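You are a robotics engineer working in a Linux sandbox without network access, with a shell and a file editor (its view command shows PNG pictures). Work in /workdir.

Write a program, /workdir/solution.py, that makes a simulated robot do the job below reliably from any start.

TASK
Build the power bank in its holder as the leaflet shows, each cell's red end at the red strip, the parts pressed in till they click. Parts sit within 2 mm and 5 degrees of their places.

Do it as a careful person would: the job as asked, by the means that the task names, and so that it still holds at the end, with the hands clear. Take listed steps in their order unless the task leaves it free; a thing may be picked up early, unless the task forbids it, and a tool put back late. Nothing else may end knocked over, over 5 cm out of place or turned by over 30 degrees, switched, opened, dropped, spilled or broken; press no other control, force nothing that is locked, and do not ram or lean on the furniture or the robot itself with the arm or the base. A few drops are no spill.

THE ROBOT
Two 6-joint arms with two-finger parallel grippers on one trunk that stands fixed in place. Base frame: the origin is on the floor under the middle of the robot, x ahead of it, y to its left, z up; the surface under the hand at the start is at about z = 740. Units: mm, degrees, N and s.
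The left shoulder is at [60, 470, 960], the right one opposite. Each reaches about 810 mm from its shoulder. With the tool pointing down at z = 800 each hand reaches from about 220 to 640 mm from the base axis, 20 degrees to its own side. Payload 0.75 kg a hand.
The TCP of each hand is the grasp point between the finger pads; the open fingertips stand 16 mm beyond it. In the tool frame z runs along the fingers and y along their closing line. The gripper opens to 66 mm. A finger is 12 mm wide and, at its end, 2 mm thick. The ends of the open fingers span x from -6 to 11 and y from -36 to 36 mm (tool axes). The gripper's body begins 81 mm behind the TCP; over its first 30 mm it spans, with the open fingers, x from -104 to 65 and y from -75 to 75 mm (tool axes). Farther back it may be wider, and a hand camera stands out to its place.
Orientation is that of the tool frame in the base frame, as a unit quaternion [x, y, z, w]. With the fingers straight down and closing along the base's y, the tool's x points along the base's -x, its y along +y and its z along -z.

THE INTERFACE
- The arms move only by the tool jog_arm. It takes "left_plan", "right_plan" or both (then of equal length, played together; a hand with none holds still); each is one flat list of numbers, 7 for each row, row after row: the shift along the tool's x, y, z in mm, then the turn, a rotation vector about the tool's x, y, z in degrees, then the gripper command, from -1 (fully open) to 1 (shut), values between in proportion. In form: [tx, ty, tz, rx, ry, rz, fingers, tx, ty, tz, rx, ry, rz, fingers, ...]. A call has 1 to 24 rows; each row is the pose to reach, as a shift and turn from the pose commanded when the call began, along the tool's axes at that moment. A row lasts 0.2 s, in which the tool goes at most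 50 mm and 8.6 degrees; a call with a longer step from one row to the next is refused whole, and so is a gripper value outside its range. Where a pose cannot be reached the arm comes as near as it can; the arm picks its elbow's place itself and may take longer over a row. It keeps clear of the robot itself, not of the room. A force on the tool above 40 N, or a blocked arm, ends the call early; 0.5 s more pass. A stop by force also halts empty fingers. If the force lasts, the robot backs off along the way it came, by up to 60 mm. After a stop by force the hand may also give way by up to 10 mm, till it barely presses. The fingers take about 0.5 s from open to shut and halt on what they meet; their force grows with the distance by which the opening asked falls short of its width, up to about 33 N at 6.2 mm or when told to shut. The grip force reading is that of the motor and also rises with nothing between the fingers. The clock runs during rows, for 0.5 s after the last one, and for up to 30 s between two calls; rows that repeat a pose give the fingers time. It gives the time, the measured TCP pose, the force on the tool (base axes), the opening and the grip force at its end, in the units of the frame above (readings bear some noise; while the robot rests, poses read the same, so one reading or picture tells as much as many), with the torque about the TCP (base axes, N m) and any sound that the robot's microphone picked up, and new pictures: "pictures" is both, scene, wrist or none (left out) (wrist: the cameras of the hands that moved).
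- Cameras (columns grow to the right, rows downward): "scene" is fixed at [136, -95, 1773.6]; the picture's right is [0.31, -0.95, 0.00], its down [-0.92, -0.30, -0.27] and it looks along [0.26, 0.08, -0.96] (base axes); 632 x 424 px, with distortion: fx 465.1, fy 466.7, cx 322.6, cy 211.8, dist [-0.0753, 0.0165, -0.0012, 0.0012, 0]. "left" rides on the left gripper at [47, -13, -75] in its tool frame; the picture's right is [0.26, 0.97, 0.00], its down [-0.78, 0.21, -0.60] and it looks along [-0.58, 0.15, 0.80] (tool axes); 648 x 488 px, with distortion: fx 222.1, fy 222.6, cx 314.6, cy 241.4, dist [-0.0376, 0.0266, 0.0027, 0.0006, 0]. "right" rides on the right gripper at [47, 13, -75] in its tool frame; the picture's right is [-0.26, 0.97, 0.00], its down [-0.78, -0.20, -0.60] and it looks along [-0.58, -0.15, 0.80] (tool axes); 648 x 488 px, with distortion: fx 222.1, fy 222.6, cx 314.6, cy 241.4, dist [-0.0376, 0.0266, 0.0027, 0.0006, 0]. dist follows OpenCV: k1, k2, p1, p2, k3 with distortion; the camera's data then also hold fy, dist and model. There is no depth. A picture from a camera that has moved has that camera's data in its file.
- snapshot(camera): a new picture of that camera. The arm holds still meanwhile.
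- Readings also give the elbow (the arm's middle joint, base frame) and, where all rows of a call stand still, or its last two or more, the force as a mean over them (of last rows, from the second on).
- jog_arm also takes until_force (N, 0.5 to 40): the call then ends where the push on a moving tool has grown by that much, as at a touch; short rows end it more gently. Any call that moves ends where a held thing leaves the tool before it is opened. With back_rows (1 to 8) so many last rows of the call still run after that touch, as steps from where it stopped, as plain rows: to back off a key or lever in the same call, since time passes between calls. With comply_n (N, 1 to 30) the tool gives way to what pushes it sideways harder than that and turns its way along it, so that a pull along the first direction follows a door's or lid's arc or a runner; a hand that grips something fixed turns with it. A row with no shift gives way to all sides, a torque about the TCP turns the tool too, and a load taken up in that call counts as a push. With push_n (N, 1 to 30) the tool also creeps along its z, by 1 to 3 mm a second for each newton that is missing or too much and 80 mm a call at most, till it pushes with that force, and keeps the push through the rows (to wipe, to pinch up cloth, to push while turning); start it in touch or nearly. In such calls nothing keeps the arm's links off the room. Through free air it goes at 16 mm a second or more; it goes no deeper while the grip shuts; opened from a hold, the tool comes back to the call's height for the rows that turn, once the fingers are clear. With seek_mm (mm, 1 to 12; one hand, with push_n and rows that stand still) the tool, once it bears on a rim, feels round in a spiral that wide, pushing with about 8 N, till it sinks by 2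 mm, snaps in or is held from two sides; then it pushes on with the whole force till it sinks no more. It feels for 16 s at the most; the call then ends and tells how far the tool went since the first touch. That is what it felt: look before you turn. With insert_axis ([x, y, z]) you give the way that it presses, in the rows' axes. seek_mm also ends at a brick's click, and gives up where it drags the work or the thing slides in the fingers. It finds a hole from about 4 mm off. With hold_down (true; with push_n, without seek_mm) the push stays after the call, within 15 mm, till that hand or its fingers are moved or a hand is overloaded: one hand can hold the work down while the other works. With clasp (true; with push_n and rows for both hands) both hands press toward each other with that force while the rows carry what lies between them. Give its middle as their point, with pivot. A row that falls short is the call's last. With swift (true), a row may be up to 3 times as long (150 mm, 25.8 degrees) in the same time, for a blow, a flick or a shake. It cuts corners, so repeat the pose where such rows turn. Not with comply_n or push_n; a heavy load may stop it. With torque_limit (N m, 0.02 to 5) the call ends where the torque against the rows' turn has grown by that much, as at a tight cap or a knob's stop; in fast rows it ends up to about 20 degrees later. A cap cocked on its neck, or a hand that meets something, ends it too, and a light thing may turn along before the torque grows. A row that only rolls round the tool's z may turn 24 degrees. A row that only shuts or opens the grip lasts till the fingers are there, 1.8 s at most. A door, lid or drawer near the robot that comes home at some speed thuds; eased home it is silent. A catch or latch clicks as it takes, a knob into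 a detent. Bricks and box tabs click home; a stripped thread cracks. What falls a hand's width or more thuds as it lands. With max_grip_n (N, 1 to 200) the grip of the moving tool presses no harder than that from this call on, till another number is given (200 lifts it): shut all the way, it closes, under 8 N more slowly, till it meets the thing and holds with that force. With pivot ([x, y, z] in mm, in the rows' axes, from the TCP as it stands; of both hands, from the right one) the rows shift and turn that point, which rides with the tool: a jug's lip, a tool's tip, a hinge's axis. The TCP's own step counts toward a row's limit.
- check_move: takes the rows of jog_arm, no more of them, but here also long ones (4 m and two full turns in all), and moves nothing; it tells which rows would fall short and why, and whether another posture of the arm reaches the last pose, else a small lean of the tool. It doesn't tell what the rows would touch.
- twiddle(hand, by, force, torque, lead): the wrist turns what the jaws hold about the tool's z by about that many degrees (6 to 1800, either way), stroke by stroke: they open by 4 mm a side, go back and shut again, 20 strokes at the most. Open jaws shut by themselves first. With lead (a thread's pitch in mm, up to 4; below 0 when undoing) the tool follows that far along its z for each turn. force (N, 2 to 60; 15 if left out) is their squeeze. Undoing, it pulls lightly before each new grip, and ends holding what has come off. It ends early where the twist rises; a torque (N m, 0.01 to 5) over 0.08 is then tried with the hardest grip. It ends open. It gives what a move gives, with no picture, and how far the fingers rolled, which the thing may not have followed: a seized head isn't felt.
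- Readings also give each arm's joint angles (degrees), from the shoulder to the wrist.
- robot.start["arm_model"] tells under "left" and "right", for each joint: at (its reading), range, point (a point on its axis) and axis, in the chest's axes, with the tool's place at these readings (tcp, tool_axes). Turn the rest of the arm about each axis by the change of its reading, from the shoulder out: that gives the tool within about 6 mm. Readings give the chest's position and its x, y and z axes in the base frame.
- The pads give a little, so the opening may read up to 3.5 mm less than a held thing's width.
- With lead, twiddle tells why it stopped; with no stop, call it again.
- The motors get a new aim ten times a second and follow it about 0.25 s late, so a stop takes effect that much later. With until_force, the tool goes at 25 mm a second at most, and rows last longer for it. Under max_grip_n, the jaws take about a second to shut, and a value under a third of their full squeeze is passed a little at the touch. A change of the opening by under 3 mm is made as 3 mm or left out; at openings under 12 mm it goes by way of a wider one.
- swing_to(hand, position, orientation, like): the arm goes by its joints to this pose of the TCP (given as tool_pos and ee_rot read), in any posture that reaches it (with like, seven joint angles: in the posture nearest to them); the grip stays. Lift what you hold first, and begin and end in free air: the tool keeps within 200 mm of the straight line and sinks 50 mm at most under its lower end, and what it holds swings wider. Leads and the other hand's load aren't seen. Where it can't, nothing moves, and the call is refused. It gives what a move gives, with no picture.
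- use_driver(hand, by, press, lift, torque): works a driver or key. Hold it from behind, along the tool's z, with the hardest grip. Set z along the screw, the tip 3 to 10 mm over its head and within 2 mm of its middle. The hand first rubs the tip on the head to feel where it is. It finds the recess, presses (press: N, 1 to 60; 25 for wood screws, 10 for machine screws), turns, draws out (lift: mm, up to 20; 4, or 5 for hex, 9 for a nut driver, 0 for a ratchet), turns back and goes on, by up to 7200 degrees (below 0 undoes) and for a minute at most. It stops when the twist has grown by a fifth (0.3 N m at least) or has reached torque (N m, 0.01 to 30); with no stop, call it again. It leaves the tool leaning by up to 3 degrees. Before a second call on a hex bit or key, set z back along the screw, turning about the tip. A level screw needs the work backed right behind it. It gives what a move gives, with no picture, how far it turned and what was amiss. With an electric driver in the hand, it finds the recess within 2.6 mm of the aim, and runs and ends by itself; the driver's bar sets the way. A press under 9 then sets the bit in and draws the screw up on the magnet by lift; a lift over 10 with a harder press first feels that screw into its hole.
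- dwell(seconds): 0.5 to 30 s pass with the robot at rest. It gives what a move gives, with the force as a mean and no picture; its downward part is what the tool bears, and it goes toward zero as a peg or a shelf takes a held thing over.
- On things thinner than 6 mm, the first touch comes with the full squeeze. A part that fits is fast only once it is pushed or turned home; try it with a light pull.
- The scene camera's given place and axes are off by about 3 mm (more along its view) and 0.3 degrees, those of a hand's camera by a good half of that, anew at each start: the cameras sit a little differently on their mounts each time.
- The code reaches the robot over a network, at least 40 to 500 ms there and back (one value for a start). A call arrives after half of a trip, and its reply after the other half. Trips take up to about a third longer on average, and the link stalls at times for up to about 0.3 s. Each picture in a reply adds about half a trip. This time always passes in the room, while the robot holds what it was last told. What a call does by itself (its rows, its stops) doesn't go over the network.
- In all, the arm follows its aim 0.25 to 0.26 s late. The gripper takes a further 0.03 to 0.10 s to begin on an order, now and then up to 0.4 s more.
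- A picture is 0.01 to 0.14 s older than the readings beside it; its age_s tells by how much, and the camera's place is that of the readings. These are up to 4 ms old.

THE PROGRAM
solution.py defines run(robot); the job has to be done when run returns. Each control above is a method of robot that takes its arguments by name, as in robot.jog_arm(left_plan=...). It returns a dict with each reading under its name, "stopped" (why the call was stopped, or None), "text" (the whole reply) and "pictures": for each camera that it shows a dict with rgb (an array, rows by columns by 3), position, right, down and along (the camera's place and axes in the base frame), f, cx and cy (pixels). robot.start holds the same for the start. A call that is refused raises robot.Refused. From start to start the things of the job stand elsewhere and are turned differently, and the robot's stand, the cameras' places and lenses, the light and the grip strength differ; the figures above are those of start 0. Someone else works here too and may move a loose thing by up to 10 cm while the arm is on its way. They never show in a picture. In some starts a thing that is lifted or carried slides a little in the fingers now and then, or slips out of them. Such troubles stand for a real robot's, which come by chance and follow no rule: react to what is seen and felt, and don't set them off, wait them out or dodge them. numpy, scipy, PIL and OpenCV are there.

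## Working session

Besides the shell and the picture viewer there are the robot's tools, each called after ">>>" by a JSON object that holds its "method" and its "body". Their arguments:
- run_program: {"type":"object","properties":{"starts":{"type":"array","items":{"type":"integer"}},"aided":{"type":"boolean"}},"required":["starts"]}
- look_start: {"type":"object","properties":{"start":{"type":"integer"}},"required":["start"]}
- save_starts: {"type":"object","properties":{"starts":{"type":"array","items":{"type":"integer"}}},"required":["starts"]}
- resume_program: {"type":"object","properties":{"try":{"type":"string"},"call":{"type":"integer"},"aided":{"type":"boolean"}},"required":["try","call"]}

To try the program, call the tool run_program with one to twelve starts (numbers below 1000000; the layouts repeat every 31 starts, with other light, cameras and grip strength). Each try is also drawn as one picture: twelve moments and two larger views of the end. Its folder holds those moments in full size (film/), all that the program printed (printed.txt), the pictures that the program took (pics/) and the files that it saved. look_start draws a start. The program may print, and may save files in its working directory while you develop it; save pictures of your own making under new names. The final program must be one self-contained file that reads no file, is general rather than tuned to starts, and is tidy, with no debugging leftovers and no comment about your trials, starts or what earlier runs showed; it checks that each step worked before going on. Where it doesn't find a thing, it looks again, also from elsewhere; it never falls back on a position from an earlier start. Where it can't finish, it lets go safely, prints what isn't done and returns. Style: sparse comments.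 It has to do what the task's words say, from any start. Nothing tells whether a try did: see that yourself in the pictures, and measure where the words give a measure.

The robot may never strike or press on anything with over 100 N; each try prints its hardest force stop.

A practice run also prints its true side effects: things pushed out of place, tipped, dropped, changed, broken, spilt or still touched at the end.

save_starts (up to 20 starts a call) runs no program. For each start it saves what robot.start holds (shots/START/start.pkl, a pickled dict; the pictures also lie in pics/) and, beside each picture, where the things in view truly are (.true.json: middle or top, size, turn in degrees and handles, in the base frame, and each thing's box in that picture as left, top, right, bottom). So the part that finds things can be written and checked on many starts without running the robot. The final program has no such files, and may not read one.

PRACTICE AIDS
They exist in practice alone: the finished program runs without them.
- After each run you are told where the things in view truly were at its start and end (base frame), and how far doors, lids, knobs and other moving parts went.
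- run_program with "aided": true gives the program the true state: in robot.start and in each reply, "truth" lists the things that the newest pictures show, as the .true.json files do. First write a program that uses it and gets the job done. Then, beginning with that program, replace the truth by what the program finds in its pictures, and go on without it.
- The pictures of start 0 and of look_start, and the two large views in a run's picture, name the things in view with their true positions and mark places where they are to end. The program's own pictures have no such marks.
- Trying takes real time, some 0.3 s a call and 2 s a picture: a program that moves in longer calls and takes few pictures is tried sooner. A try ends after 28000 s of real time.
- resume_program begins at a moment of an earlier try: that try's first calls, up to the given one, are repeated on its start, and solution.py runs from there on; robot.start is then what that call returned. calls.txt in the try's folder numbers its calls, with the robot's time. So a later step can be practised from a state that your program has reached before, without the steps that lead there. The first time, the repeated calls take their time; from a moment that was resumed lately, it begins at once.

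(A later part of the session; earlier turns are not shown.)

```bash
cd /workdir && cat src/c_vision.py src/d_arm.py
```

```text
# ---------------------------------------------------------------- fitting shapes to pictures

GAMMA = 2.2
CHROMA = np.array([[.58, .58, .58], [1.4, -1.4, 0], [.8, .8, -1.6]], np.float32)


def tones(rgb):
    """Lightness and the two parts of the hue, of which shade changes only the first."""
    return np.log(np.asarray(rgb, np.float32) + 8) @ (CHROMA.T / np.float32([1.74, 1.98, 1.96]))


def white_balance(rgb, gain):
    """The gains that give the mat its known colour, or the former ones where too little of it shows."""
    p = rgb[::4, ::4].reshape(-1, 3) * gain + 5
    mat = (p[:, 1] > 1.28 * p[:, 0]) & (np.abs(np.log(p[:, 2] / p[:, 1])) < 0.22) & (p[:, 1] > 50)
    return gain * MAT / (np.median(p[mat], 0) - 5) if mat.mean() > 0.08 else gain


class View:
    def __init__(self, picture, T=None, gain=np.ones(3), fingers=()):
        u, _, v = np.linalg.svd(np.c_[picture['right'], picture['down'], picture['along']])
        self.T = pose(picture['position'], u @ v) if T is None else T
        self.f = np.array([picture['f'], picture.get('fy', picture['f'])])
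        self.centre = np.array([picture['cx'], picture['cy']])
        self.dist = np.array(picture.get('dist', np.zeros(5)), float)
        self.gain = white_balance(picture['rgb'], gain)
        self.light = cv2.GaussianBlur(np.float32(picture['rgb'] * self.gain + 1) ** GAMMA, (0, 0), 0.6)
        self.rgb = self.light ** (1 / GAMMA)
        self.size = np.array(self.rgb.shape[1::-1])
        self.fingers, self.maps, self.depths = list(fingers), {}, None

    def tones(self):
        return np.moveaxis(tones(self.rgb), 2, 0)

    def likeness(self, colour):
        """How much each pixel looks like a colour, from 0 to 1."""
        if colour not in self.maps:
            (light, a, b), (own_light, own_a, own_b) = self.tones, tones(colour)
            vivid, own_vivid = np.hypot(a, b), np.hypot(own_a, own_b)
            grey = np.exp(-0.5 * (vivid / 0.16) ** 2)
            if colour == MIRROR:
                like = 1 - np.maximum(self.likeness(YELLOW), self.likeness(MINT))
            elif colour == WHITE:
                pale, reach = self.likeness(PALE), (int(60 * self.f[0] / (self.T[2, 3] - TABLE)) + 3,) * 2
                around = (cv2.blur(pale * light, reach) + 0.1 * tones(PALE)[0]) / (cv2.blur(pale, reach) + 0.1)
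                bare = cv2.resize(cv2.erode(np.uint8(self.depths > 1e4), np.ones((3, 3))), tuple(self.size))
                like = grey * np.clip(np.where(bare, (light - own_light + 1) * 1.5, (light - around - 0.02) * 9), 0, 1)
            elif own_vivid < 0.2:
                like = grey * np.exp(-0.5 * ((light - own_light) / 0.4) ** 2)
            else:
                off = np.arctan2(b * own_a - a * own_b, a * own_a + b * own_b)
                like = np.exp(-0.5 * (off / max(0.21, 0.11 / own_vivid)) ** 2) * np.clip(vivid / own_vivid * 3 - 0.6, 0, 1)
            self.maps[colour] = like.astype(np.float32)
        return self.maps[colour]

    def rays(self, pixels):
        K = np.array([[self.f[0], 0, self.centre[0]], [0, self.f[1], self.centre[1]], [0, 0, 1]])
        return cv2.undistortPoints(np.asarray(pixels, float).reshape(-1, 1, 2), K, self.dist)[:, 0]

    def cover(self, bodies):
        """Makes a coarse picture of how far off the fingers and the given bodies are."""
        grid = np.stack(np.meshgrid(*(np.arange(2, n, 4) for n in self.size)), -1)
        self.depths = self.cast(bodies + self.fingers, self.rays(grid))[0].reshape(grid.shape[:2])
        self.maps.pop(WHITE, None)

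    def pixels(self, n):
        x, y = n[..., 0], n[..., 1]
        r = np.minimum(x * x + y * y, 9)
        k1, k2, p1, p2, k3 = self.dist
        g = 1 + r * (k1 + r * (k2 + r * k3))
        bent = np.stack([x * g + 2 * p1 * x * y + p2 * (r + 2 * x * x), y * g + p1 * (r + 2 * y * y) + 2 * p2 * x * y], -1)
        return bent * self.f + self.centre

    def project(self, points):
        c = apply(inv(self.T), points)
        return self.pixels(c[..., :2] / np.maximum(c[..., 2:], 1e-3))

    def inside(self, pixels, margin=3):
        return ((pixels > margin) & (pixels < self.size - 1 - margin)).all(-1)

    def on_level(self, pixels, z):
        n = self.rays(pixels)
        d = np.c_[n, np.ones(len(n))] @ self.T[:3, :3].T
        return self.T[:3, 3] + d * ((z - self.T[2, 3]) / np.minimum(d[:, 2], -1e-6))[:, None]

    def cast(self, bodies, n):
        """Depth, body, solid and expected colour along rays given in normalised picture coordinates."""
        depth, hit = np.full(len(n), 1e5), np.full((len(n), 2), -1)
        colour = np.tile(np.multiply(MAT, 0.85), (len(n), 1))
        x, y = n.T.copy()
        for b, body in enumerate(bodies):
            shape, M = body.shape, inv(body.T) @ self.T
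            c = apply(inv(M), shape.points)
            p = c[:, :2] / np.maximum(c[:, 2:], 1e-3)
            low, high = np.minimum.reduceat(p, shape.first), np.maximum.reduceat(p, shape.first)
            near = np.flatnonzero(((n >= low.min(0)) & (n <= high.max(0))).all(1))
            if not len(near) or c[:, 2].max() < 1:
                continue
            rays, xs, ys = np.c_[n[near], np.ones(len(near))] @ M[:3, :3].T, x[near], y[near]
            for k, solid in enumerate(shape.solids):
                i = np.flatnonzero((xs >= low[k, 0]) & (xs <= high[k, 0]) & (ys >= low[k, 1]) & (ys <= high[k, 1]))
                if not len(i):
                    continue
                slope = rays[i] @ solid.normals.T + 1e-12
                t = -(solid.normals @ M[:3, 3] + solid.offsets) / slope
                entry = np.where(slope < 0, t, -1e9)
                face, t0 = entry.argmax(1), entry.max(1)
                ok = (t0 > 0) & (t0 < np.where(slope > 0, t, 1e9).min(1)) & (t0 < depth[near[i]])
                i = near[i[ok]]
                depth[i], hit[i] = t0[ok], (b, k)
                colour[i] = np.outer(0.7 + 0.3 * np.clip(solid.normals[face[ok]] @ body.T[2, :3], -0.5, 1), solid.colour)
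        return depth, hit, colour

    def edge_points(self, bodies, limit):
        """Visible points on the edges of the fitted bodies."""
        found = []
        for b, body in enumerate(bodies):
            if not body.fitted:
                continue
            s, M = body.shape, inv(self.T) @ body.T
            eye = inv(M)[:3, 3] - s.a
            f1, f2 = (eye * s.n1).sum(1) > 0, (eye * s.n2).sum(1) > 0
            A, B = apply(M, s.a), apply(M, s.b)
            e = np.flatnonzero(((f1 != f2) | (f1 & s.sharp)) & (A[:, 2] > 12) & (B[:, 2] > 12))
            pa, pb = A[e, :2] / A[e, 2:], B[e, :2] / B[e, 2:]
            keep = self.inside(self.pixels((pa + pb) / 2), -10)
            e, along = e[keep], (pb - pa)[keep]
            total = np.r_[0, np.cumsum(norm(along) * self.f[0])]
            step = max(1.5, total[-1] / limit)
            at = np.arange(step / 2, total[-1], step)
            i = np.searchsorted(total, at) - 1
            u, e = (at - total[i]) / (total[i + 1] - total[i]), e[i]
            found.append(np.c_[A[e] + (B[e] - A[e]) * u[:, None], unit(along[i])[:, ::-1] * (-1, 1),
                               np.full(len(e), b), s.owner[e], e, u, np.full(len(e), step)])
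        found = np.vstack(found)
        c, normal, own = found[:, :3], found[:, 3:5], found[:, 5:7]
        n = c[:, :2] / c[:, 2:]
        rays = n + np.array([-0.3, 0.3, -2.5, 2.5])[:, None, None] * normal / self.f[0]
        depth, hit, colour = (a.reshape(4, len(n), *a.shape[1:]) for a in self.cast(bodies, rays.reshape(-1, 2)))
        hidden = ((depth < c[:, 2] - 2.5) & (hit[..., 0] != own[:, 0])).any(0)
        step = (colour[1] - colour[0]) @ CHROMA.T
        keep = self.inside(self.pixels(n)) & (hit[:2] == own).all(2).any(0) & ~hidden & (norm(step) > 14)
        return dict(c=c[keep], n=n[keep], normal=normal[keep], step=step[keep], body=own[keep, 0].astype(int),
                    edge=found[keep, 7].astype(int), u=found[keep, 8], length=found[keep, 9])

    def crossings(self, e, reach):
        """For each edge point, the likeliest places of its colour step along the normal, and their quality."""
        pitch = 0.5 if reach < 10 else 1.0
        k = np.arange(-reach - 2 * pitch, reach + 2.5 * pitch, pitch)
        tangent = e['normal'][:, None, ::-1] * (-1, 1)
        profile = 0
        for side in (-0.8, 0.8):
            at = self.pixels(e['n'][:, None] + (k[:, None] * e['normal'][:, None] + side * tangent) / self.f[0])
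            profile = profile + cv2.remap(self.light if reach < 5 else self.rgb, at.astype(np.float32), None, cv2.INTER_CUBIC,
                                          borderMode=cv2.BORDER_REPLICATE) / 2
        if reach < 5:  # blur spreads light, so only there does an edge keep its place
            profile = profile * np.maximum(profile.mean(1, keepdims=True), 1) ** (1 / GAMMA - 1) / GAMMA
        profile = profile @ CHROMA.T
        trust = np.ones_like(e['step'])
        trust[:, 0] = 1 / np.hypot(1, norm(e['step'][:, 1:]) / 35)  # where the hue changes, lightness tells little
        step, slope = e['step'] * trust, (profile[:, 2:] - profile[:, :-2]) / (2 * pitch) * trust[:, None]
        g = (slope * unit(step)[:, None]).sum(2)
        left, mid, right = g[:, :-2], g[:, 1:-1], g[:, 2:]
        cosine = mid / (norm(slope[:, 1:-1]) + 1)
        strength = np.maximum(mid, 0) / (0.06 * norm(step)[:, None] + 1.5)
        quality = np.where((mid >= left) & (mid > right), np.maximum(cosine, 0) ** 4 * strength ** 2 / (1 + strength ** 2), 0)
        place = k[2:-2] + pitch * 0.5 * (left - right) / np.minimum(left - 2 * mid + right, -1e-6)
        best = np.argsort(-quality, axis=1)[:, :2 if reach < 5 else 4]
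        return np.clip(np.take_along_axis(place, best, 1), -99, 99), np.take_along_axis(quality, best, 1)


def freedom(movers, about, shifts, turns):
    """How far views or bodies may move together: one standard deviation along and round each vector."""
    shifts, turns = (np.eye(3) * v if np.ndim(v) < 2 else np.reshape(v, (-1, 3)) for v in (shifts, turns))
    rows = [np.r_[v, 0, 0, 0] for v in shifts if norm(v)]
    rows += [np.r_[np.cross(about, w), w] for w in np.radians(turns) if norm(w)]
    return movers, np.array(rows).T


def settle(J, place, quality, weight, theta, delta, widths):
    """Robust least squares for each row of delta, with the matches weighted anew at each width."""
    outer = (J[:, :, None] * J[:, None]).reshape(len(J), -1)
    for width in widths:
        w = quality * np.exp(-0.5 * ((place - (delta @ J.T)[..., None]) / width) ** 2)
        total = w.sum(2)
        gain = weight / (total + 0.15) / max(width, 0.8) ** 2
        H = ((gain * total) @ outer).reshape(len(delta), len(theta), -1) + np.eye(len(theta))
        delta = np.linalg.solve(H, ((gain * (w * place).sum(2)) @ J - theta)[..., None])[..., 0]
    score = np.log1p(total / 0.15) @ weight - 0.5 * ((theta + delta) ** 2).sum(1)
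    best = score.argmax()
    return delta[best], H[best], score[best]


class Fit:
    """Moves views and bodies within their freedoms till the bodies' edges lie on those in the pictures."""

    def __init__(self, scenes, freedoms, reaches=(16, 6, 3), limit=700):
        count = sum(basis.shape[1] for _, basis in freedoms) + 1  # the last lets small things look larger or smaller
        self.maps, column = {}, 0
        for movers, basis in freedoms:
            for mover in movers:
                self.maps.setdefault(mover, np.zeros((6, count)))[:, column:column + basis.shape[1]] = basis
            column += basis.shape[1]
        start = {mover: mover.T for mover in self.maps}
        self.theta, self.H, self.score = np.zeros(count), np.eye(count), 0
        for body in (b for _, bodies in scenes for b in bodies):
            body.support = body.seen = 0
        for reach in reaches:
            self.matches = [m for view, bodies in scenes if (m := self.match(view, bodies, reach, limit))]
            if not self.matches:
                return
            J, place, quality, weight = (np.concatenate([m[key] for m in self.matches])
                                         for key in ('J', 'place', 'quality', 'weight'))
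            if reach > 8:
                i = np.arange(0, len(J), len(J) // 350 + 1)
                data = J[i], place[i], quality[i], weight[i] * len(J) / len(i), self.theta
                delta, _, _ = settle(*data, self.guesses(*data, reach), np.linspace(reach / 5, 1.2, 7))
            else:
                delta, self.H, self.score = settle(J, place, quality, weight, self.theta, np.zeros((1, count)),
                                                   np.linspace(reach / 3, reach / 5, 5))
            self.theta = np.r_[(self.theta + delta)[:-1], 0]
            for mover, M in self.maps.items():
                mover.T = screw(M @ self.theta) @ start[mover]
        for m in self.matches:
            m['miss'] = m['place'] - (m['J'] @ delta)[:, None]
            m['good'] = (m['quality'] * (np.abs(m['miss']) < 1.2)).max(1) > 0.25
            for b, body in enumerate(m['bodies']):
                body.seen += m['length'][m['body'] == b].sum()
                body.support += m['length'][(m['body'] == b) & m['good']].sum()

    def match(self, view, bodies, reach, limit):
        bodies = bodies + view.fingers
        e = view.edge_points(bodies, limit)
        if not len(e['c']):
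            return None
        e['place'], e['quality'] = view.crossings(e, reach)
        pull = np.c_[e['normal'], -(e['normal'] * e['n']).sum(1)] * view.f[0] / e['c'][:, 2:] @ view.T[:3, :3].T
        points = apply(view.T, e['c'])
        rate = np.c_[pull, np.cross(points, pull)]
        still = np.zeros((6, len(self.theta)))
        e['J'] = np.zeros((len(rate), len(self.theta)))
        for b, body in enumerate(bodies):
            i = e['body'] == b
            e['J'][i] = rate[i] @ (self.maps.get(body, still) - self.maps.get(view, still))
            e['J'][i, -1] = 0.03 * ((points[i] - body.middle) * pull[i]).sum(1) * (body.shape.radius < 20)
        e['weight'] = np.minimum(e['length'], 6) / 4 * np.minimum(norm(e['step']) / 70, 1)
        return dict(e, view=view, bodies=bodies, pull=pull)

    @staticmethod
    def guesses(J, place, quality, weight, theta, reach):
        draws = np.random.default_rng(0).normal(size=(2500, len(theta))) * np.linspace(0, 1.3, 2500)[:, None] ** 0.3
        k = np.arange(-reach - 6, reach + 7)
        table = (quality[:, None] * np.exp(-0.5 * ((place[:, None] - k[:, None]) / (reach / 6)) ** 2)).sum(2)
        bins = np.clip(np.rint(draws @ J.T).astype(int) - k[0], 0, len(k) - 1)
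        score = np.log1p(table / 0.15)[np.arange(len(J)), bins] @ weight - 0.5 * ((theta + draws) ** 2).sum(1)
        return draws[np.r_[0, np.argsort(-score)[:24]]]

    def doubt(self, mover, point, other=None):
        """Covariance of the shift at a point and of the turn in degrees, of one mover against another."""
        M = self.maps.get(mover, 0) - self.maps.get(other, 0)
        M = np.r_[M[:3] + np.cross(M[3:].T, point).T, np.degrees(M[3:])]
        return M @ np.linalg.solve(self.H, M.T)


def share(body):
    """The part of a body's visible edges that the last fit found."""
    return body.support / (body.seen + 10)


class Marks:
    """Points on a shape with their colours, and points round its outline that should not have its main colour."""

    def __init__(self, shape, main, count, margin):
        rng, rows = np.random.default_rng(0), []
        self.colours = list(dict.fromkeys([main] + [s.colour for s in shape.solids]))
        corners = [s.points[s.hull.simplices] for s in shape.solids]
        areas = [norm(np.cross(c[:, 1] - c[:, 0], c[:, 2] - c[:, 0])) for c in corners]
        density = 6000 / sum(a.sum() for a in areas)
        for s, c, area in zip(shape.solids, corners, areas):
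            i = rng.choice(len(c), int(area.sum() * density), p=area / area.sum())
            points, normals = (rng.dirichlet(np.ones(3), len(i))[..., None] * c[i]).sum(1), s.hull.equations[i, :3]
            rows.append(np.c_[points, normals, np.full(len(i), self.colours.index(s.colour))][shape.distances(points + 0.03 * normals) > 0])
        rows = rng.permutation(np.vstack(rows))
        shares = np.bincount(rows[:, 6].astype(int)) ** 0.6
        rows = np.vstack([rows[rows[:, 6] == k][:int(count * part / shares.sum() + 0.5)] for k, part in enumerate(shares)])
        self.normals, self.colour = rows[:, 3:6], rows[:, 6].astype(int)
        half, ring = (shape.high - shape.low) / 2, []
        for (k, along), a, b in itertools.product(enumerate(np.eye(3)), SIDES, SIDES):
            n1, n2, n = a * np.roll(along, 1), b * np.roll(along, 2), int(count / 10 * half[k] ** 0.5 / (half ** 0.5).sum() + 0.8)
            ring += [np.r_[shape.middle + (n1 + n2) * (half + margin) + along * half * u, n1, n2]
                     for u in np.linspace(-1, 1, 2 * n + 1)[1::2]]
        self.ring, self.points = np.array(ring), np.vstack([rows[:, :3], np.array(ring)[:, :3]])

    def agreement(self, poses, views):
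        """How well each pose agrees with the views' colours, up to 1, and how much of the shape they show."""
        count = len(self.normals)
        group = np.eye(3)[np.r_[self.colour > 0, np.full(len(self.ring), 2)]]
        colour, hits, shown = np.r_[self.colour, np.zeros(len(self.ring), int)], *np.zeros((2, len(poses), 3))
        for view in views:
            like = np.array([view.likeness(c) for c in self.colours])
            M = (inv(view.T) @ poses).astype(np.float32)
            near = np.flatnonzero((M[:, 2, 3] > 15) & (np.abs(M[:, :2, 3]) < 1.7 * M[:, 2:3, 3]).all(1))
            for i in np.array_split(near, len(near) // 3000 + 1):
                c = np.float32(self.points) @ M[i, :3, :3].swapaxes(1, 2) + M[i, None, :3, 3]
                at = view.pixels(c[..., :2] / np.maximum(c[..., 2:], 1))
                x, y = np.moveaxis(np.clip(at + 0.5, 0, view.size - 3).astype(int), 2, 0)
                free = view.inside(at) & (c[..., 2] < view.depths[y // 4, x // 4] + group @ (4, 4, 25))
                eye = -(M[i, None, :3, 3] @ M[i, :3, :3])[:, 0]
                facing = np.maximum(eye @ self.normals.T - (self.points[:count] * self.normals).sum(1), 0)
                outline = (eye @ self.ring[:, 3:6].T > 0) != (eye @ self.ring[:, 6:].T > 0)
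                weight = np.hstack([w / (w.sum(1, keepdims=True) + 1e-6) for w in (facing, outline)]) * free * view.f[0] / norm(eye)[:, None]
                hits[i] += (weight * like[colour, y, x]) @ group
                shown[i] += weight @ group
        main, other, around = ((hits + (0, 0.014, 0.05)) / (shown + (0.12, 0.02, 0.1))).T
        return main * (0.6 + 0.5 * other) - around, shown[:, :2].sum(1)


# ---------------------------------------------------------------- the arms

UPPER, KINK, FORE, HAND = 305.85, 11.227, 300.0, 199.8
MOUNTS = {'left': pose((47.08, -12.48, -75.46), turn((-31.173, -23.963, 72.406))),
          'right': pose((46.97, 12.46, -76.13), turn((-25.712, -33.354, 100.766)))}
LOWEST, HIGHEST = np.array([-120, -60, 28, -110, 10, -168]), np.array([120, 67.5, 160, 110, 118, 168])
STIFFNESS = np.array([0.75, 4.6, 3.96, 1.36, 0.65, 0.18])  # N m for each degree
PLAY = np.array([0.28, 0.78, 0.5, 0.18, 0.22, 0.35])  # degrees by which friction holds each joint back
ERROR_SIZES = np.r_[1, 1.5, 1.5, 3, 3, 3, 1e-3, 0.15, 0.3, 0.5, 0.7, 1e-3, 1, 1, 1.5, 0.3, 0.3, 0.3]
TIP = np.array([2.75, 0, 16])
OPEN = 66.0


class Setback(Exception):
    """A step did not work and has to be tried anew."""


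class GiveUp(Exception):
    """The job cannot go on."""


def spin(axis, degrees):
    c, s = np.cos(np.radians(degrees)), np.sin(np.radians(degrees))
    i, j = (axis + 1) % 3, (axis + 2) % 3
    R = np.zeros(np.shape(degrees) + (3, 3))
    R[..., axis, axis], R[..., i, i], R[..., j, j], R[..., j, i], R[..., i, j] = 1, c, c, s, -s
    return R


def linkage(shoulder, q):
    """A point on each joint's axis, the axes and the tool's pose, for one or many rows of joint angles."""
    q = np.moveaxis(np.asarray(q, float), -1, 0)
    waist = spin(2, q[0])
    elbow = shoulder + UPPER * (waist @ spin(1, q[1] + KINK))[..., 2]
    fore = waist @ spin(1, q[1] + q[2]) @ spin(2, q[3])
    wrist = elbow + FORE * fore[..., 2]
    T = np.zeros(q.shape[1:] + (4, 4))
    T[..., :3, :3] = fore @ spin(1, q[4]) @ spin(2, q[5])
    T[..., :3, 3], T[..., 3, 3] = wrist + HAND * T[..., :3, 2], 1
    points = np.stack(np.broadcast_arrays(shoulder, shoulder, elbow, wrist, wrist, wrist), -2)
    axes = np.stack([waist[..., 2], waist[..., 1], waist[..., 1], fore[..., 2], fore[..., 1], T[..., :3, 2]], -2)
    return points, axes, T


def angles(shoulder, T):
    """The joint angles for one or many poses of the tool; beyond its reach the arm is straight."""
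    w = T[..., :3, 3] - HAND * T[..., :3, 2] - shoulder
    d = norm(w)
    waist, slope = np.degrees(np.arctan2(w[..., 1], w[..., 0])), np.degrees(np.arccos(w[..., 2] / d))
    upper = slope - np.degrees(np.arccos(np.clip((UPPER ** 2 + d * d - FORE ** 2) / (2 * UPPER * d), -1, 1)))
    fore = slope + np.degrees(np.arccos(np.clip((FORE ** 2 + d * d - UPPER ** 2) / (2 * FORE * d), -1, 1)))
    M = np.swapaxes(spin(2, waist) @ spin(1, fore), -1, -2) @ T[..., :3, :3]
    wrist = np.degrees([np.arctan2(M[..., 1, 2], M[..., 0, 2]), np.arccos(np.clip(M[..., 2, 2], -1, 1)),
                        np.arctan2(M[..., 2, 1], -M[..., 2, 0])])
    return np.stack([waist, upper - KINK, fore - upper + KINK, *wrist], -1)


def weight_torques(points, axes, T):
    elbow, wrist = points[..., 2, :], points[..., 3, :]
    masses = ((0.8, (points[..., 0, :] + elbow) / 2, 1), (0.75, (elbow + wrist) / 2, 2), (1.0, T[..., :3, :] @ (15, 0, -120, 1), 5))
    return sum((np.cross(at[..., None, :] - points, -0.0098 * kg * Z) * axes).sum(-1) * (np.arange(6) <= last)
               for kg, at, last in masses)


class Arm:
    """One arm: where it truly is, and how far its aim must lead for its soft, sticky joints to follow."""

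    def __init__(self, robot, side):
        self.robot, self.side = robot, side
        self.sign = 1 if side == 'left' else -1
        self.shoulder = np.array([60, 470 * self.sign, 960.0])
        self.mount, self.error = MOUNTS[side], np.zeros(len(ERROR_SIZES))
        self.local = np.eye(4)  # what a close look adds to the calibration, good till the arm travels on
        self.play = np.c_[np.zeros(6), PLAY]
        self.play_doubt = np.tile(np.diag([0.3, 0.12]) ** 2, (6, 1, 1))
        self.clicked, self.ways, self.push = False, np.zeros(6), np.zeros(3)
        self.read(robot.start)
        self.aim, self.grip, self.gain = self.q - self.sag(self.q), OPEN, np.ones(3)
        self.held = self.hold = self.width = None

    def read(self, reply):
        self.reply, self.opening = reply, reply[self.side + '_opening']
        self.clicked |= any(sound in str(reply.get('heard')) for sound in ('snap', 'click'))
        q = np.delete(np.array(reply[self.side + '_joint angles'], float), 2) * (-self.sign, 1, 1, -self.sign, 1, -self.sign)
        points, axes, T = linkage(self.shoulder, q)
        R = Rotation.from_quat(reply[self.side + '_ee_rot']).as_matrix()
        J = np.r_[np.radians(np.cross(axes, T[:3, 3] - points).T), 1.5 * axes.T, 1.5 * np.eye(6)]
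        miss = np.r_[reply[self.side + '_tool_pos'] - T[:3, 3], 1.5 * turn_of(R @ T[:3, :3].T), np.zeros(6)]
        self.q = q + np.linalg.lstsq(J, miss, rcond=None)[0]

    def tool_at(self, q, error=None):
        e = self.error if error is None else error
        bent = q + e[:6] + e[6:12] * weight_torques(*linkage(self.shoulder, q))
        return self.local @ linkage(self.shoulder, bent)[2] @ pose(e[12:15])

    def camera_at(self, q, error=None):
        e = self.error if error is None else error
        return self.tool_at(q, e) @ turned(self.mount, e[15:], TIP)

    def joints_for(self, T):
        q = angles(self.shoulder, inv(self.local) @ T @ pose(-self.error[12:15])) - self.error[:6]
        return q - self.error[6:12] * weight_torques(*linkage(self.shoulder, q))

    @property
    def tool(self):
        return self.tool_at(self.q)

    @property
    def tip(self):
        return apply(self.tool, TIP)

    def sag(self, q):
        weight = (0, 0.145, 0, 0, 0.5, 0) * weight_torques(*linkage(self.shoulder, q))
        return self.play[:, 0] + (0, -0.05, 0.5, 0, 0.05, 0) + weight - self.give(q, self.push)

    def give(self, q, force, at=TIP):
        """How far the joints' aims must lead for a point of the tool to push with a force."""
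        points, axes, T = linkage(self.shoulder, q)
        return (np.cross(apply(T, at)[..., None, :] - points, np.asarray(force)[..., None, :] / 1000) * axes).sum(-1) / STIFFNESS

    def leads(self, path):
        """The aims that take the joints along a path, and the way each joint goes last."""
        path = np.vstack([self.q, path])
        ways = np.clip(np.diff(path, axis=0) / 0.02, -1, 1)
        ways = np.vstack([ways[0], ways])
        return path - self.sag(path) + ways * self.play[:, 1], ways[-1]

    def learn(self, before):
        """Takes in how far each joint fell short of its aim in a free move."""
        travel, ways = np.abs(self.q - before), self.ways
        drift = 0.03 + 0.008 * min(travel[:5].sum(), 25)
        miss = self.q - self.aim - self.sag(self.q) + ways * self.play[:, 1]
        noise = 0.09 + np.array([0, 0.03, 0.07, 0, 0.04, 0]) / np.tan(np.radians(np.clip(self.q[2] - KINK, 10, 90))) ** 2
        for j in range(6):
            P = self.play_doubt[j] = self.play_doubt[j] + np.diag([drift, drift / 10]) ** 2
            h = np.array([1, -ways[j]])
            if abs(ways[j]) == 1 and travel[j] > 0.1:
                gain = P @ h / (h @ P @ h + noise[j] ** 2)
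                self.play[j] += gain * np.clip(miss[j], -1, 1)
                self.play_doubt[j] = P - np.outer(gain, h @ P)
        self.play[:, 1] = np.clip(self.play[:, 1], 0.03, 1.3)

    def line(self, T, step=10, start=None):
        """Joint angles along the straight way of the tool to a pose, slower toward the end."""
        start = self.tool if start is None else start
        far, angle = gap(start, T)
        u = np.linspace(0, 1, int(max(far / step, angle / 5)) + 3)[1:]
        return self.joints_for(np.array([blend(start, T, v) for v in 1 - (1 - u) ** 1.5]))

    def swing(self, aim):
        """Sets the aim outright, which rows cannot do."""
        T = linkage(self.shoulder, aim)[2]
        like = np.insert(aim * (-self.sign, 1, 1, -self.sign, 1, -self.sign), 2, 0)
        try:
            reply = self.robot.swing_to(hand=self.side, position=T[:3, 3].tolist(), like=like.tolist(),
                                        orientation=Rotation.from_matrix(T[:3, :3]).as_quat().tolist())
        except self.robot.Refused:
            return send({self: aim})
        self.read(reply)
        self.aim = self.q if reply['stopped'] else aim
        return reply


def hand(T, opening, fitted=False):
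    """The two fingers and the gripper's body."""
    return [Body(shape, T @ pose(Y * side * np.clip(opening, 0, OPEN) / 2), fitted) for shape, side in zip(FINGERS, SIDES)] + \
           [Body(PALM, T, False)]


def send(aims, pictures='none', **options):
    """Plays rows of joint aims for one arm or both, cut up so that the robot accepts them."""
    arms = list(aims)
    rows = np.stack([np.vstack([arm.aim, aims[arm]]) for arm in arms], 1)
    rows[1:] += np.maximum(KINK + 15.5 - rows[1:, :, 2:3], 0) * (0, -0.5, 1, 0, -0.5, 0)  # a straighter elbow is refused
    poses = [linkage(arm.shoulder, rows[:, k])[2] for k, arm in enumerate(arms)]
    steps = np.max([[max(np.divide(gap(A, B), (44, 7.8))) for A, B in zip(P, P[1:])] for P in poses], 0)
    steps = np.maximum(steps, np.abs(np.diff(rows, axis=0)).max((1, 2)) / 12)
    rows = np.vstack([np.linspace(a, b, int(n) + 2)[1:] for a, b, n in zip(rows, rows[1:], steps)])
    for start in range(0, len(rows), 24):
        now, plans = rows[start:start + 24], {}
        for k, arm in enumerate(arms):
            relative = inv(linkage(arm.shoulder, arm.aim)[2]) @ linkage(arm.shoulder, now[:, k])[2]
            fingers = np.full(len(now), 1 - 2 * np.clip(arm.grip / OPEN, 0, 1))
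            plans[arm.side + '_plan'] = np.c_[relative[:, :3, 3], turn_of(relative), fingers].ravel().tolist()
        reply = arms[0].robot.jog_arm(**plans, pictures=pictures if start + 24 >= len(rows) else 'none', **options)
        cut = reply['stopped'] or next((key for key in reply if 'out of reach' in key), None)
        for k, arm in enumerate(arms):
            arm.read(reply)
            arm.aim = arm.q if cut else now[-1, k]
        if cut:
            raise Setback(cut)
    return reply


def move(paths, pictures='none', free=True, wait=1):
    """Takes arms along their joint paths."""
    before, aims = {arm: arm.q for arm in paths}, {}
    rows = max(len(np.reshape(path, (-1, 6))) for path in paths.values()) + 1 + wait
    for arm, path in paths.items():
        lead, arm.ways = arm.leads(np.reshape(path, (-1, 6)))
        aims[arm] = np.vstack([lead] + [lead[-1]] * (rows - len(lead)))
    reply = send(aims, pictures)
    for arm in paths if free else []:
        arm.learn(before[arm])
    return reply
```

```bash
cd /workdir && cat src/e_parts.py
```

```text
# ---------------------------------------------------------------- the parts: their places and the ways to hold them

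def grasps(close, width, tips, tilts, rise=5, cost=0.0):
    """Tool poses in a part's frame that pinch along an axis, tilted about it, with their widths and costs."""
    found = []
    for tip, tilt, flip in itertools.product(np.reshape(tips, (-1, 3)), tilts, SIDES):
        z = turn(close * tilt) @ -Z
        R = np.c_[np.cross(close * flip, z), close * flip, z]
        found.append((pose(tip + Z * rise * abs(np.sin(np.radians(tilt))) - R @ TIP, R), width, cost + abs(tip[0]) / 60))
    return found


def small_grasps(close, width, height):
    tilts = [0, 12, 24, 36, 42, 48, 54, 66, 78, 90]
    return [g for sign in SIDES for tilt in tilts[sign < 0:]
            for g in grasps(close, width, Z * height + turn(close * sign * tilt) @ Z * 1.2 * (tilt > 20), [sign * tilt], 0)]


TILTS = np.arange(-48, 49, 8)
UPRIGHT, ON_FACE, ON_SIDE, UPSIDE_DOWN = (pose(rotation=turn(v)) for v in (0 * X, 90 * X, 90 * Y, 180 * X))
STRIP_GRIPS = -56, -44, -30, -15, 0, 15, 30, 44, 56
HALF_TURN = [UPRIGHT, flat(0, 0, 0, 180)]


class Kind:
    """A sort of thing: how it looks and may lie, the turns that leave it the same, and the ways to hold it."""

    def __init__(self, name, colour, lies=(UPRIGHT,), symmetries=(UPRIGHT,), grips=(), rests=0, drop=1, entry=1.7, count=1, turn=180):
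        self.name, self.shape, self.entry, self.count, self.turn = name, SHAPES[name], entry, count, turn
        self.step = np.clip(np.sort(self.shape.high - self.shape.low)[1] / 4, 3, 14)
        self.marks, self.sketch = Marks(self.shape, colour, 140, 1.5 + self.step / 3), Marks(self.shape, colour, 30, 1.5 + self.step)
        self.lies, self.symmetries, self.rests, self.drop = np.array(lies), np.array(symmetries), lies[:rests], drop
        self.grips, self.widths, self.costs = (np.array([g[k] for g in grips]) for k in range(3))
        self.axis, self.thin = {'cell': X, 'button': Z}.get(name), self.shape.high[1] < 2
        self.nose = 8 * (name == 'cell')

    def likes(self, T, other):
        """The pose that looks the same as T and is turned least from another."""
        options = T @ self.symmetries
        if self.axis is not None:
            options = [S @ pose(rotation=turn(self.axis * twist_about(inv(S) @ other, self.axis))) for S in options]
        return min(options, key=lambda S: gap(S, other)[1])


def twist_about(T, axis):
    q = Rotation.from_matrix(T[:3, :3]).as_quat()
    return wrap(2 * np.degrees(np.arctan2(q[:3] @ axis, q[3])))


def plate(name, colour, thickness, places):
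    return Kind(name, colour, (UPRIGHT, ON_FACE), HALF_TURN, grasps(Y, thickness, [(x, 0, 10.5) for x in places], TILTS), drop=3, entry=9, turn=90)


KINDS = {kind.name: kind for kind in (
    Kind('holder', AMBER, turn=30), Kind('long tray', PALE, turn=45), Kind('short tray', PALE, turn=60), Kind('lid', STEEL),
    Kind('charger', GREEN, grips=grasps(X, 34.1, (0, -7.5, 5), TILTS), rests=1),
    Kind('cell', MINT, symmetries=[pose(rotation=turn(X * a)) for a in (0, -10, 10, -20, 20, -30, 30)],
         grips=grasps(Y, 18, [(x, 0, -3) for x in (-12, 0, 12)], TILTS, 4), rests=1, drop=10, entry=16, count=6),
    plate('red strip', RED, 2, STRIP_GRIPS), plate('white strip', WHITE, 2, STRIP_GRIPS),
    plate('guard', BLUE, 3, (-23, -12, 0, 12, 23)),
    Kind('torch', YELLOW, (UPRIGHT, ON_SIDE, ON_FACE, UPSIDE_DOWN), HALF_TURN, small_grasps(X, 10, 7) + small_grasps(Y, 12, 7), 3),
    Kind('button', ORANGE, (UPRIGHT, ON_FACE),
         [flat(0, 0, 0, yaw) @ end for yaw in range(0, 360, 15) for end in (UPRIGHT, shifted(UPSIDE_DOWN, 17 * Z))], small_grasps(X, 9, 8.5), 2),
    Kind('gauge', WHITE, (UPRIGHT, ON_FACE, ON_SIDE, UPSIDE_DOWN), HALF_TURN, small_grasps(X, 26, 8) + small_grasps(Y, 11, 8), 2))}
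LEVELS = {SHAPES['long tray']: [6], SHAPES['short tray']: [6, 15], SHAPES['lid']: [13], SHAPES['shell']: [FLOOR, 26]}
BOARD = flat(0, POCKET, FLOOR + 0.5, 0)
STEPS = [('charger', BOARD)] + [(name, BOARD @ flat(*SOCKETS[name][:2], 2.5, 0)) for name in ('torch', 'gauge', 'button')] + \
        [('guard', flat(0, SLOT, FLOOR, 0)), ('red strip', flat(34.1, 20.7, FLOOR, 90)), ('white strip', flat(-34.1, 20.7, FLOOR, 90))] + \
        [('cell', flat(0, y, FLOOR + 9, 0)) for y in BAYS[::-1]] + [('lid', flat(0, 0, 25.4, 0))]


class Part(Body):
    def __init__(self, name, T):
        super().__init__(SHAPES[name], T)
        self.name, self.kind, self.seated, self.score = name, KINDS[name], False, 0

    @property
    def foot(self):
        return apply(self.T, self.shape.points)[:, 2].min()


def resting(shape, T, level):
    """The pose raised or lowered till the shape stands on a level."""
    return shifted(T, Z * (level - apply(T, shape.points)[:, 2].min()))


# ---------------------------------------------------------------- finding things in pictures

def borne(points, supports, level):
    """Which of the points have something right under them at a level, and room above."""
    def distances(z):
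        p = np.c_[points, np.full(len(points), z)]
        return np.min([np.full(len(p), z - TABLE)] + [b.shape.distances(apply(inv(b.T), p)) for b in supports], 0)
    return (distances(level) < 3) & (distances(level + 3) > -2)


def candidates(kind, lies, views, supports, region, limit):
    """Rough poses at which a thing's colours agree with the views, the best first."""
    shape, marks, step, poses = kind.shape, kind.marks, kind.step, []
    yaws = np.linspace(-180, 180, int(np.clip(6 * shape.radius / step, 12, 60)), endpoint=False)
    turns = np.array([flat(0, 0, 0, yaw) for yaw in yaws if abs(yaw) <= kind.turn])
    pixels = [np.argwhere(v.likeness(marks.colours[0])[::2, ::2] > 0.5)[:, ::-1] * 2 for v in views]
    levels = {TABLE} | {round(b.T[2, 3] + h) for b in supports for h in LEVELS.get(b.shape, [])}
    for lie, level in itertools.product(lies, levels):
        T = resting(shape, lie, level + 20 * (kind.name == 'lid'))
        middle = apply(T, shape.middle)
        seeds = np.vstack([np.zeros((0, 3))] + [v.on_level(p, middle[2]) for v, p in zip(views, pixels) if len(p)])
        seeds = np.rint(seeds[region(seeds), :2] / step).astype(int)
        votes = np.zeros((512, 512), np.float32)
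        np.add.at(votes, tuple(seeds.T + 200), 1)
        votes = cv2.blur(votes, (9, 9) if kind.name == 'holder' else (3, 3))
        seeds = np.argwhere(votes > 0.15)
        seeds = (seeds[np.argsort(-votes[tuple(seeds.T)])] - 200) * step
        seeds = seeds[borne(seeds, supports, level)][:1500]
        found = np.tile(turns @ shifted(T, -middle * (1, 1, 0)), (len(seeds), 1, 1, 1))
        found[..., :2, 3] += seeds[:, None]
        poses.append(found.reshape(-1, 4, 4))
    poses, rng = np.concatenate(poses), np.random.default_rng(0)
    for body, u in itertools.product(supports, (-0.7, 0, 0.7)):
        spine = apply(inv(body.T), apply(poses, shape.middle + X * u * shape.high[0]))
        near = np.flatnonzero(((spine > body.shape.low - 5) & (spine < body.shape.high + 5)).all(1))
        poses = np.delete(poses, near[body.shape.distances(spine[near]) < min(shape.high - shape.middle) - 5], 0)
    for pattern in (kind.sketch, marks):
        poses = poses[np.argsort(-pattern.agreement(poses, views)[0])[:1500]]
    poses = distinct(kind, poses, 3 * limit + 6)
    for size in (0.7, 0.5, 0.35, 0.2) if len(poses) else ():
        steps = rng.normal(size=(50, 4)) * size * (step, step, 2.5, yaws[1] - yaws[0]) * (np.arange(50) > 0)[:, None]
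        slides = rng.normal(size=50) * size * shape.high[0] / 7 * (np.arange(50) % 2)
        tried = np.array([[shifted(turned(T, Z * s[3], apply(T, shape.middle)), s[:3] + T[:3, 0] * (1, 1, 0) * slide)
                           for s, slide in zip(steps, slides)] for T in poses])
        score = marks.agreement(tried.reshape(-1, 4, 4), views)[0].reshape(len(poses), -1)
        poses = tried[np.arange(len(poses)), score.argmax(1)][np.argsort(-score.max(1))]
    return distinct(kind, poses, limit)


def distinct(kind, poses, limit):
    """The first of the poses that differ from one another."""
    kept = []
    while len(poses) and len(kept) < limit:
        kept.append(poses[0])
        near = norm(apply(poses, kind.shape.middle) - apply(poses[0], kind.shape.middle)) < max(6, kind.shape.radius / 3)
        same = (poses[0] @ kind.symmetries)[:, None, :3, :3]
        alike = (poses[:, :3, :3] * same).sum((2, 3)).max(0) > 1 + 2 * np.cos(np.radians(30))
        poses = poses[~(near & alike)]
    return np.array(kept)


def refine(part, views, others, size=3.0, reaches=(10, 5, 3), gripping=False):
    """Fits a lying thing in several views, as the last of them sees it, and gives it a score."""
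    lean = size / 2 if gripping else 2 * size if part.shape.radius < 70 else size / 4
    shifts, axes = size, np.diag([lean, lean, min(3 * size, 60 * size / part.shape.radius)])
    if gripping and part.kind.thin:  # edge-on, little but its heading and its place across can be told
        shifts, axes = part.T[:3, :3].T * [[size / 8], [size], [size / 8]], part.T[None, :3, 2] * size / 2
    if part.kind.axis is not None:
        along = part.T[:3, :3] @ part.kind.axis
        axes = axes - np.outer(axes @ along, along)
    for body in others:
        body.fitted = False
    part.fitted = True
    seeing = [v for v in views if part.kind.marks.agreement(part.T[None], [v])[1][0] > 0.15]
    starts = [v.T for v in seeing]
    Fit([(v, [part] + others) for v in seeing],
        [freedom([part], part.middle, shifts, axes)] + [freedom([v], v.T[:3, 3], 0.002 * norm(v.T[:3, 3] - part.middle), 0.1) for v in seeing], reaches, 250)
    weights = (0.3, 0.8) if part.name == 'white strip' else (1, 0.5)  # in shade it has the colour of its tray
    part.score = np.dot(weights, (part.kind.marks.agreement(part.T[None], views)[0][0], share(part)))
    if seeing:
        part.T = starts[-1] @ inv(seeing[-1].T) @ part.T
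    for view, T in zip(seeing, starts):
        view.T = T
    if part.kind.thin and part.T[2, 2] > 0.95:  # a slight lean is hard to see, and the fingers take it out
        part.T = turned(part.T, -part.T[:3, 0] * np.degrees(np.arcsin(part.T[2, 1])), apply(part.T, 13 * Z))


def search(name, views, others, region, wanted=1, lies=None, hints=()):
    """The likeliest places of a kind of thing, fitted and scored, the best first."""
    kind = KINDS[name]
    for view in views:
        view.cover(others)
    rough = candidates(kind, kind.lies if lies is None else lies, views, others, region, wanted + 2) if region else []
    found = [Part(name, T) for T in [*hints, *rough]]
    for k, part in enumerate(found):
        refine(part, views, others)
        part.score += 0.2 * (k < len(hints))
    return sorted((p for p in found if p.score > 0.5 and share(p) > (0.55 if name == 'white strip' else 0.25)), key=lambda p: -p.score)
```

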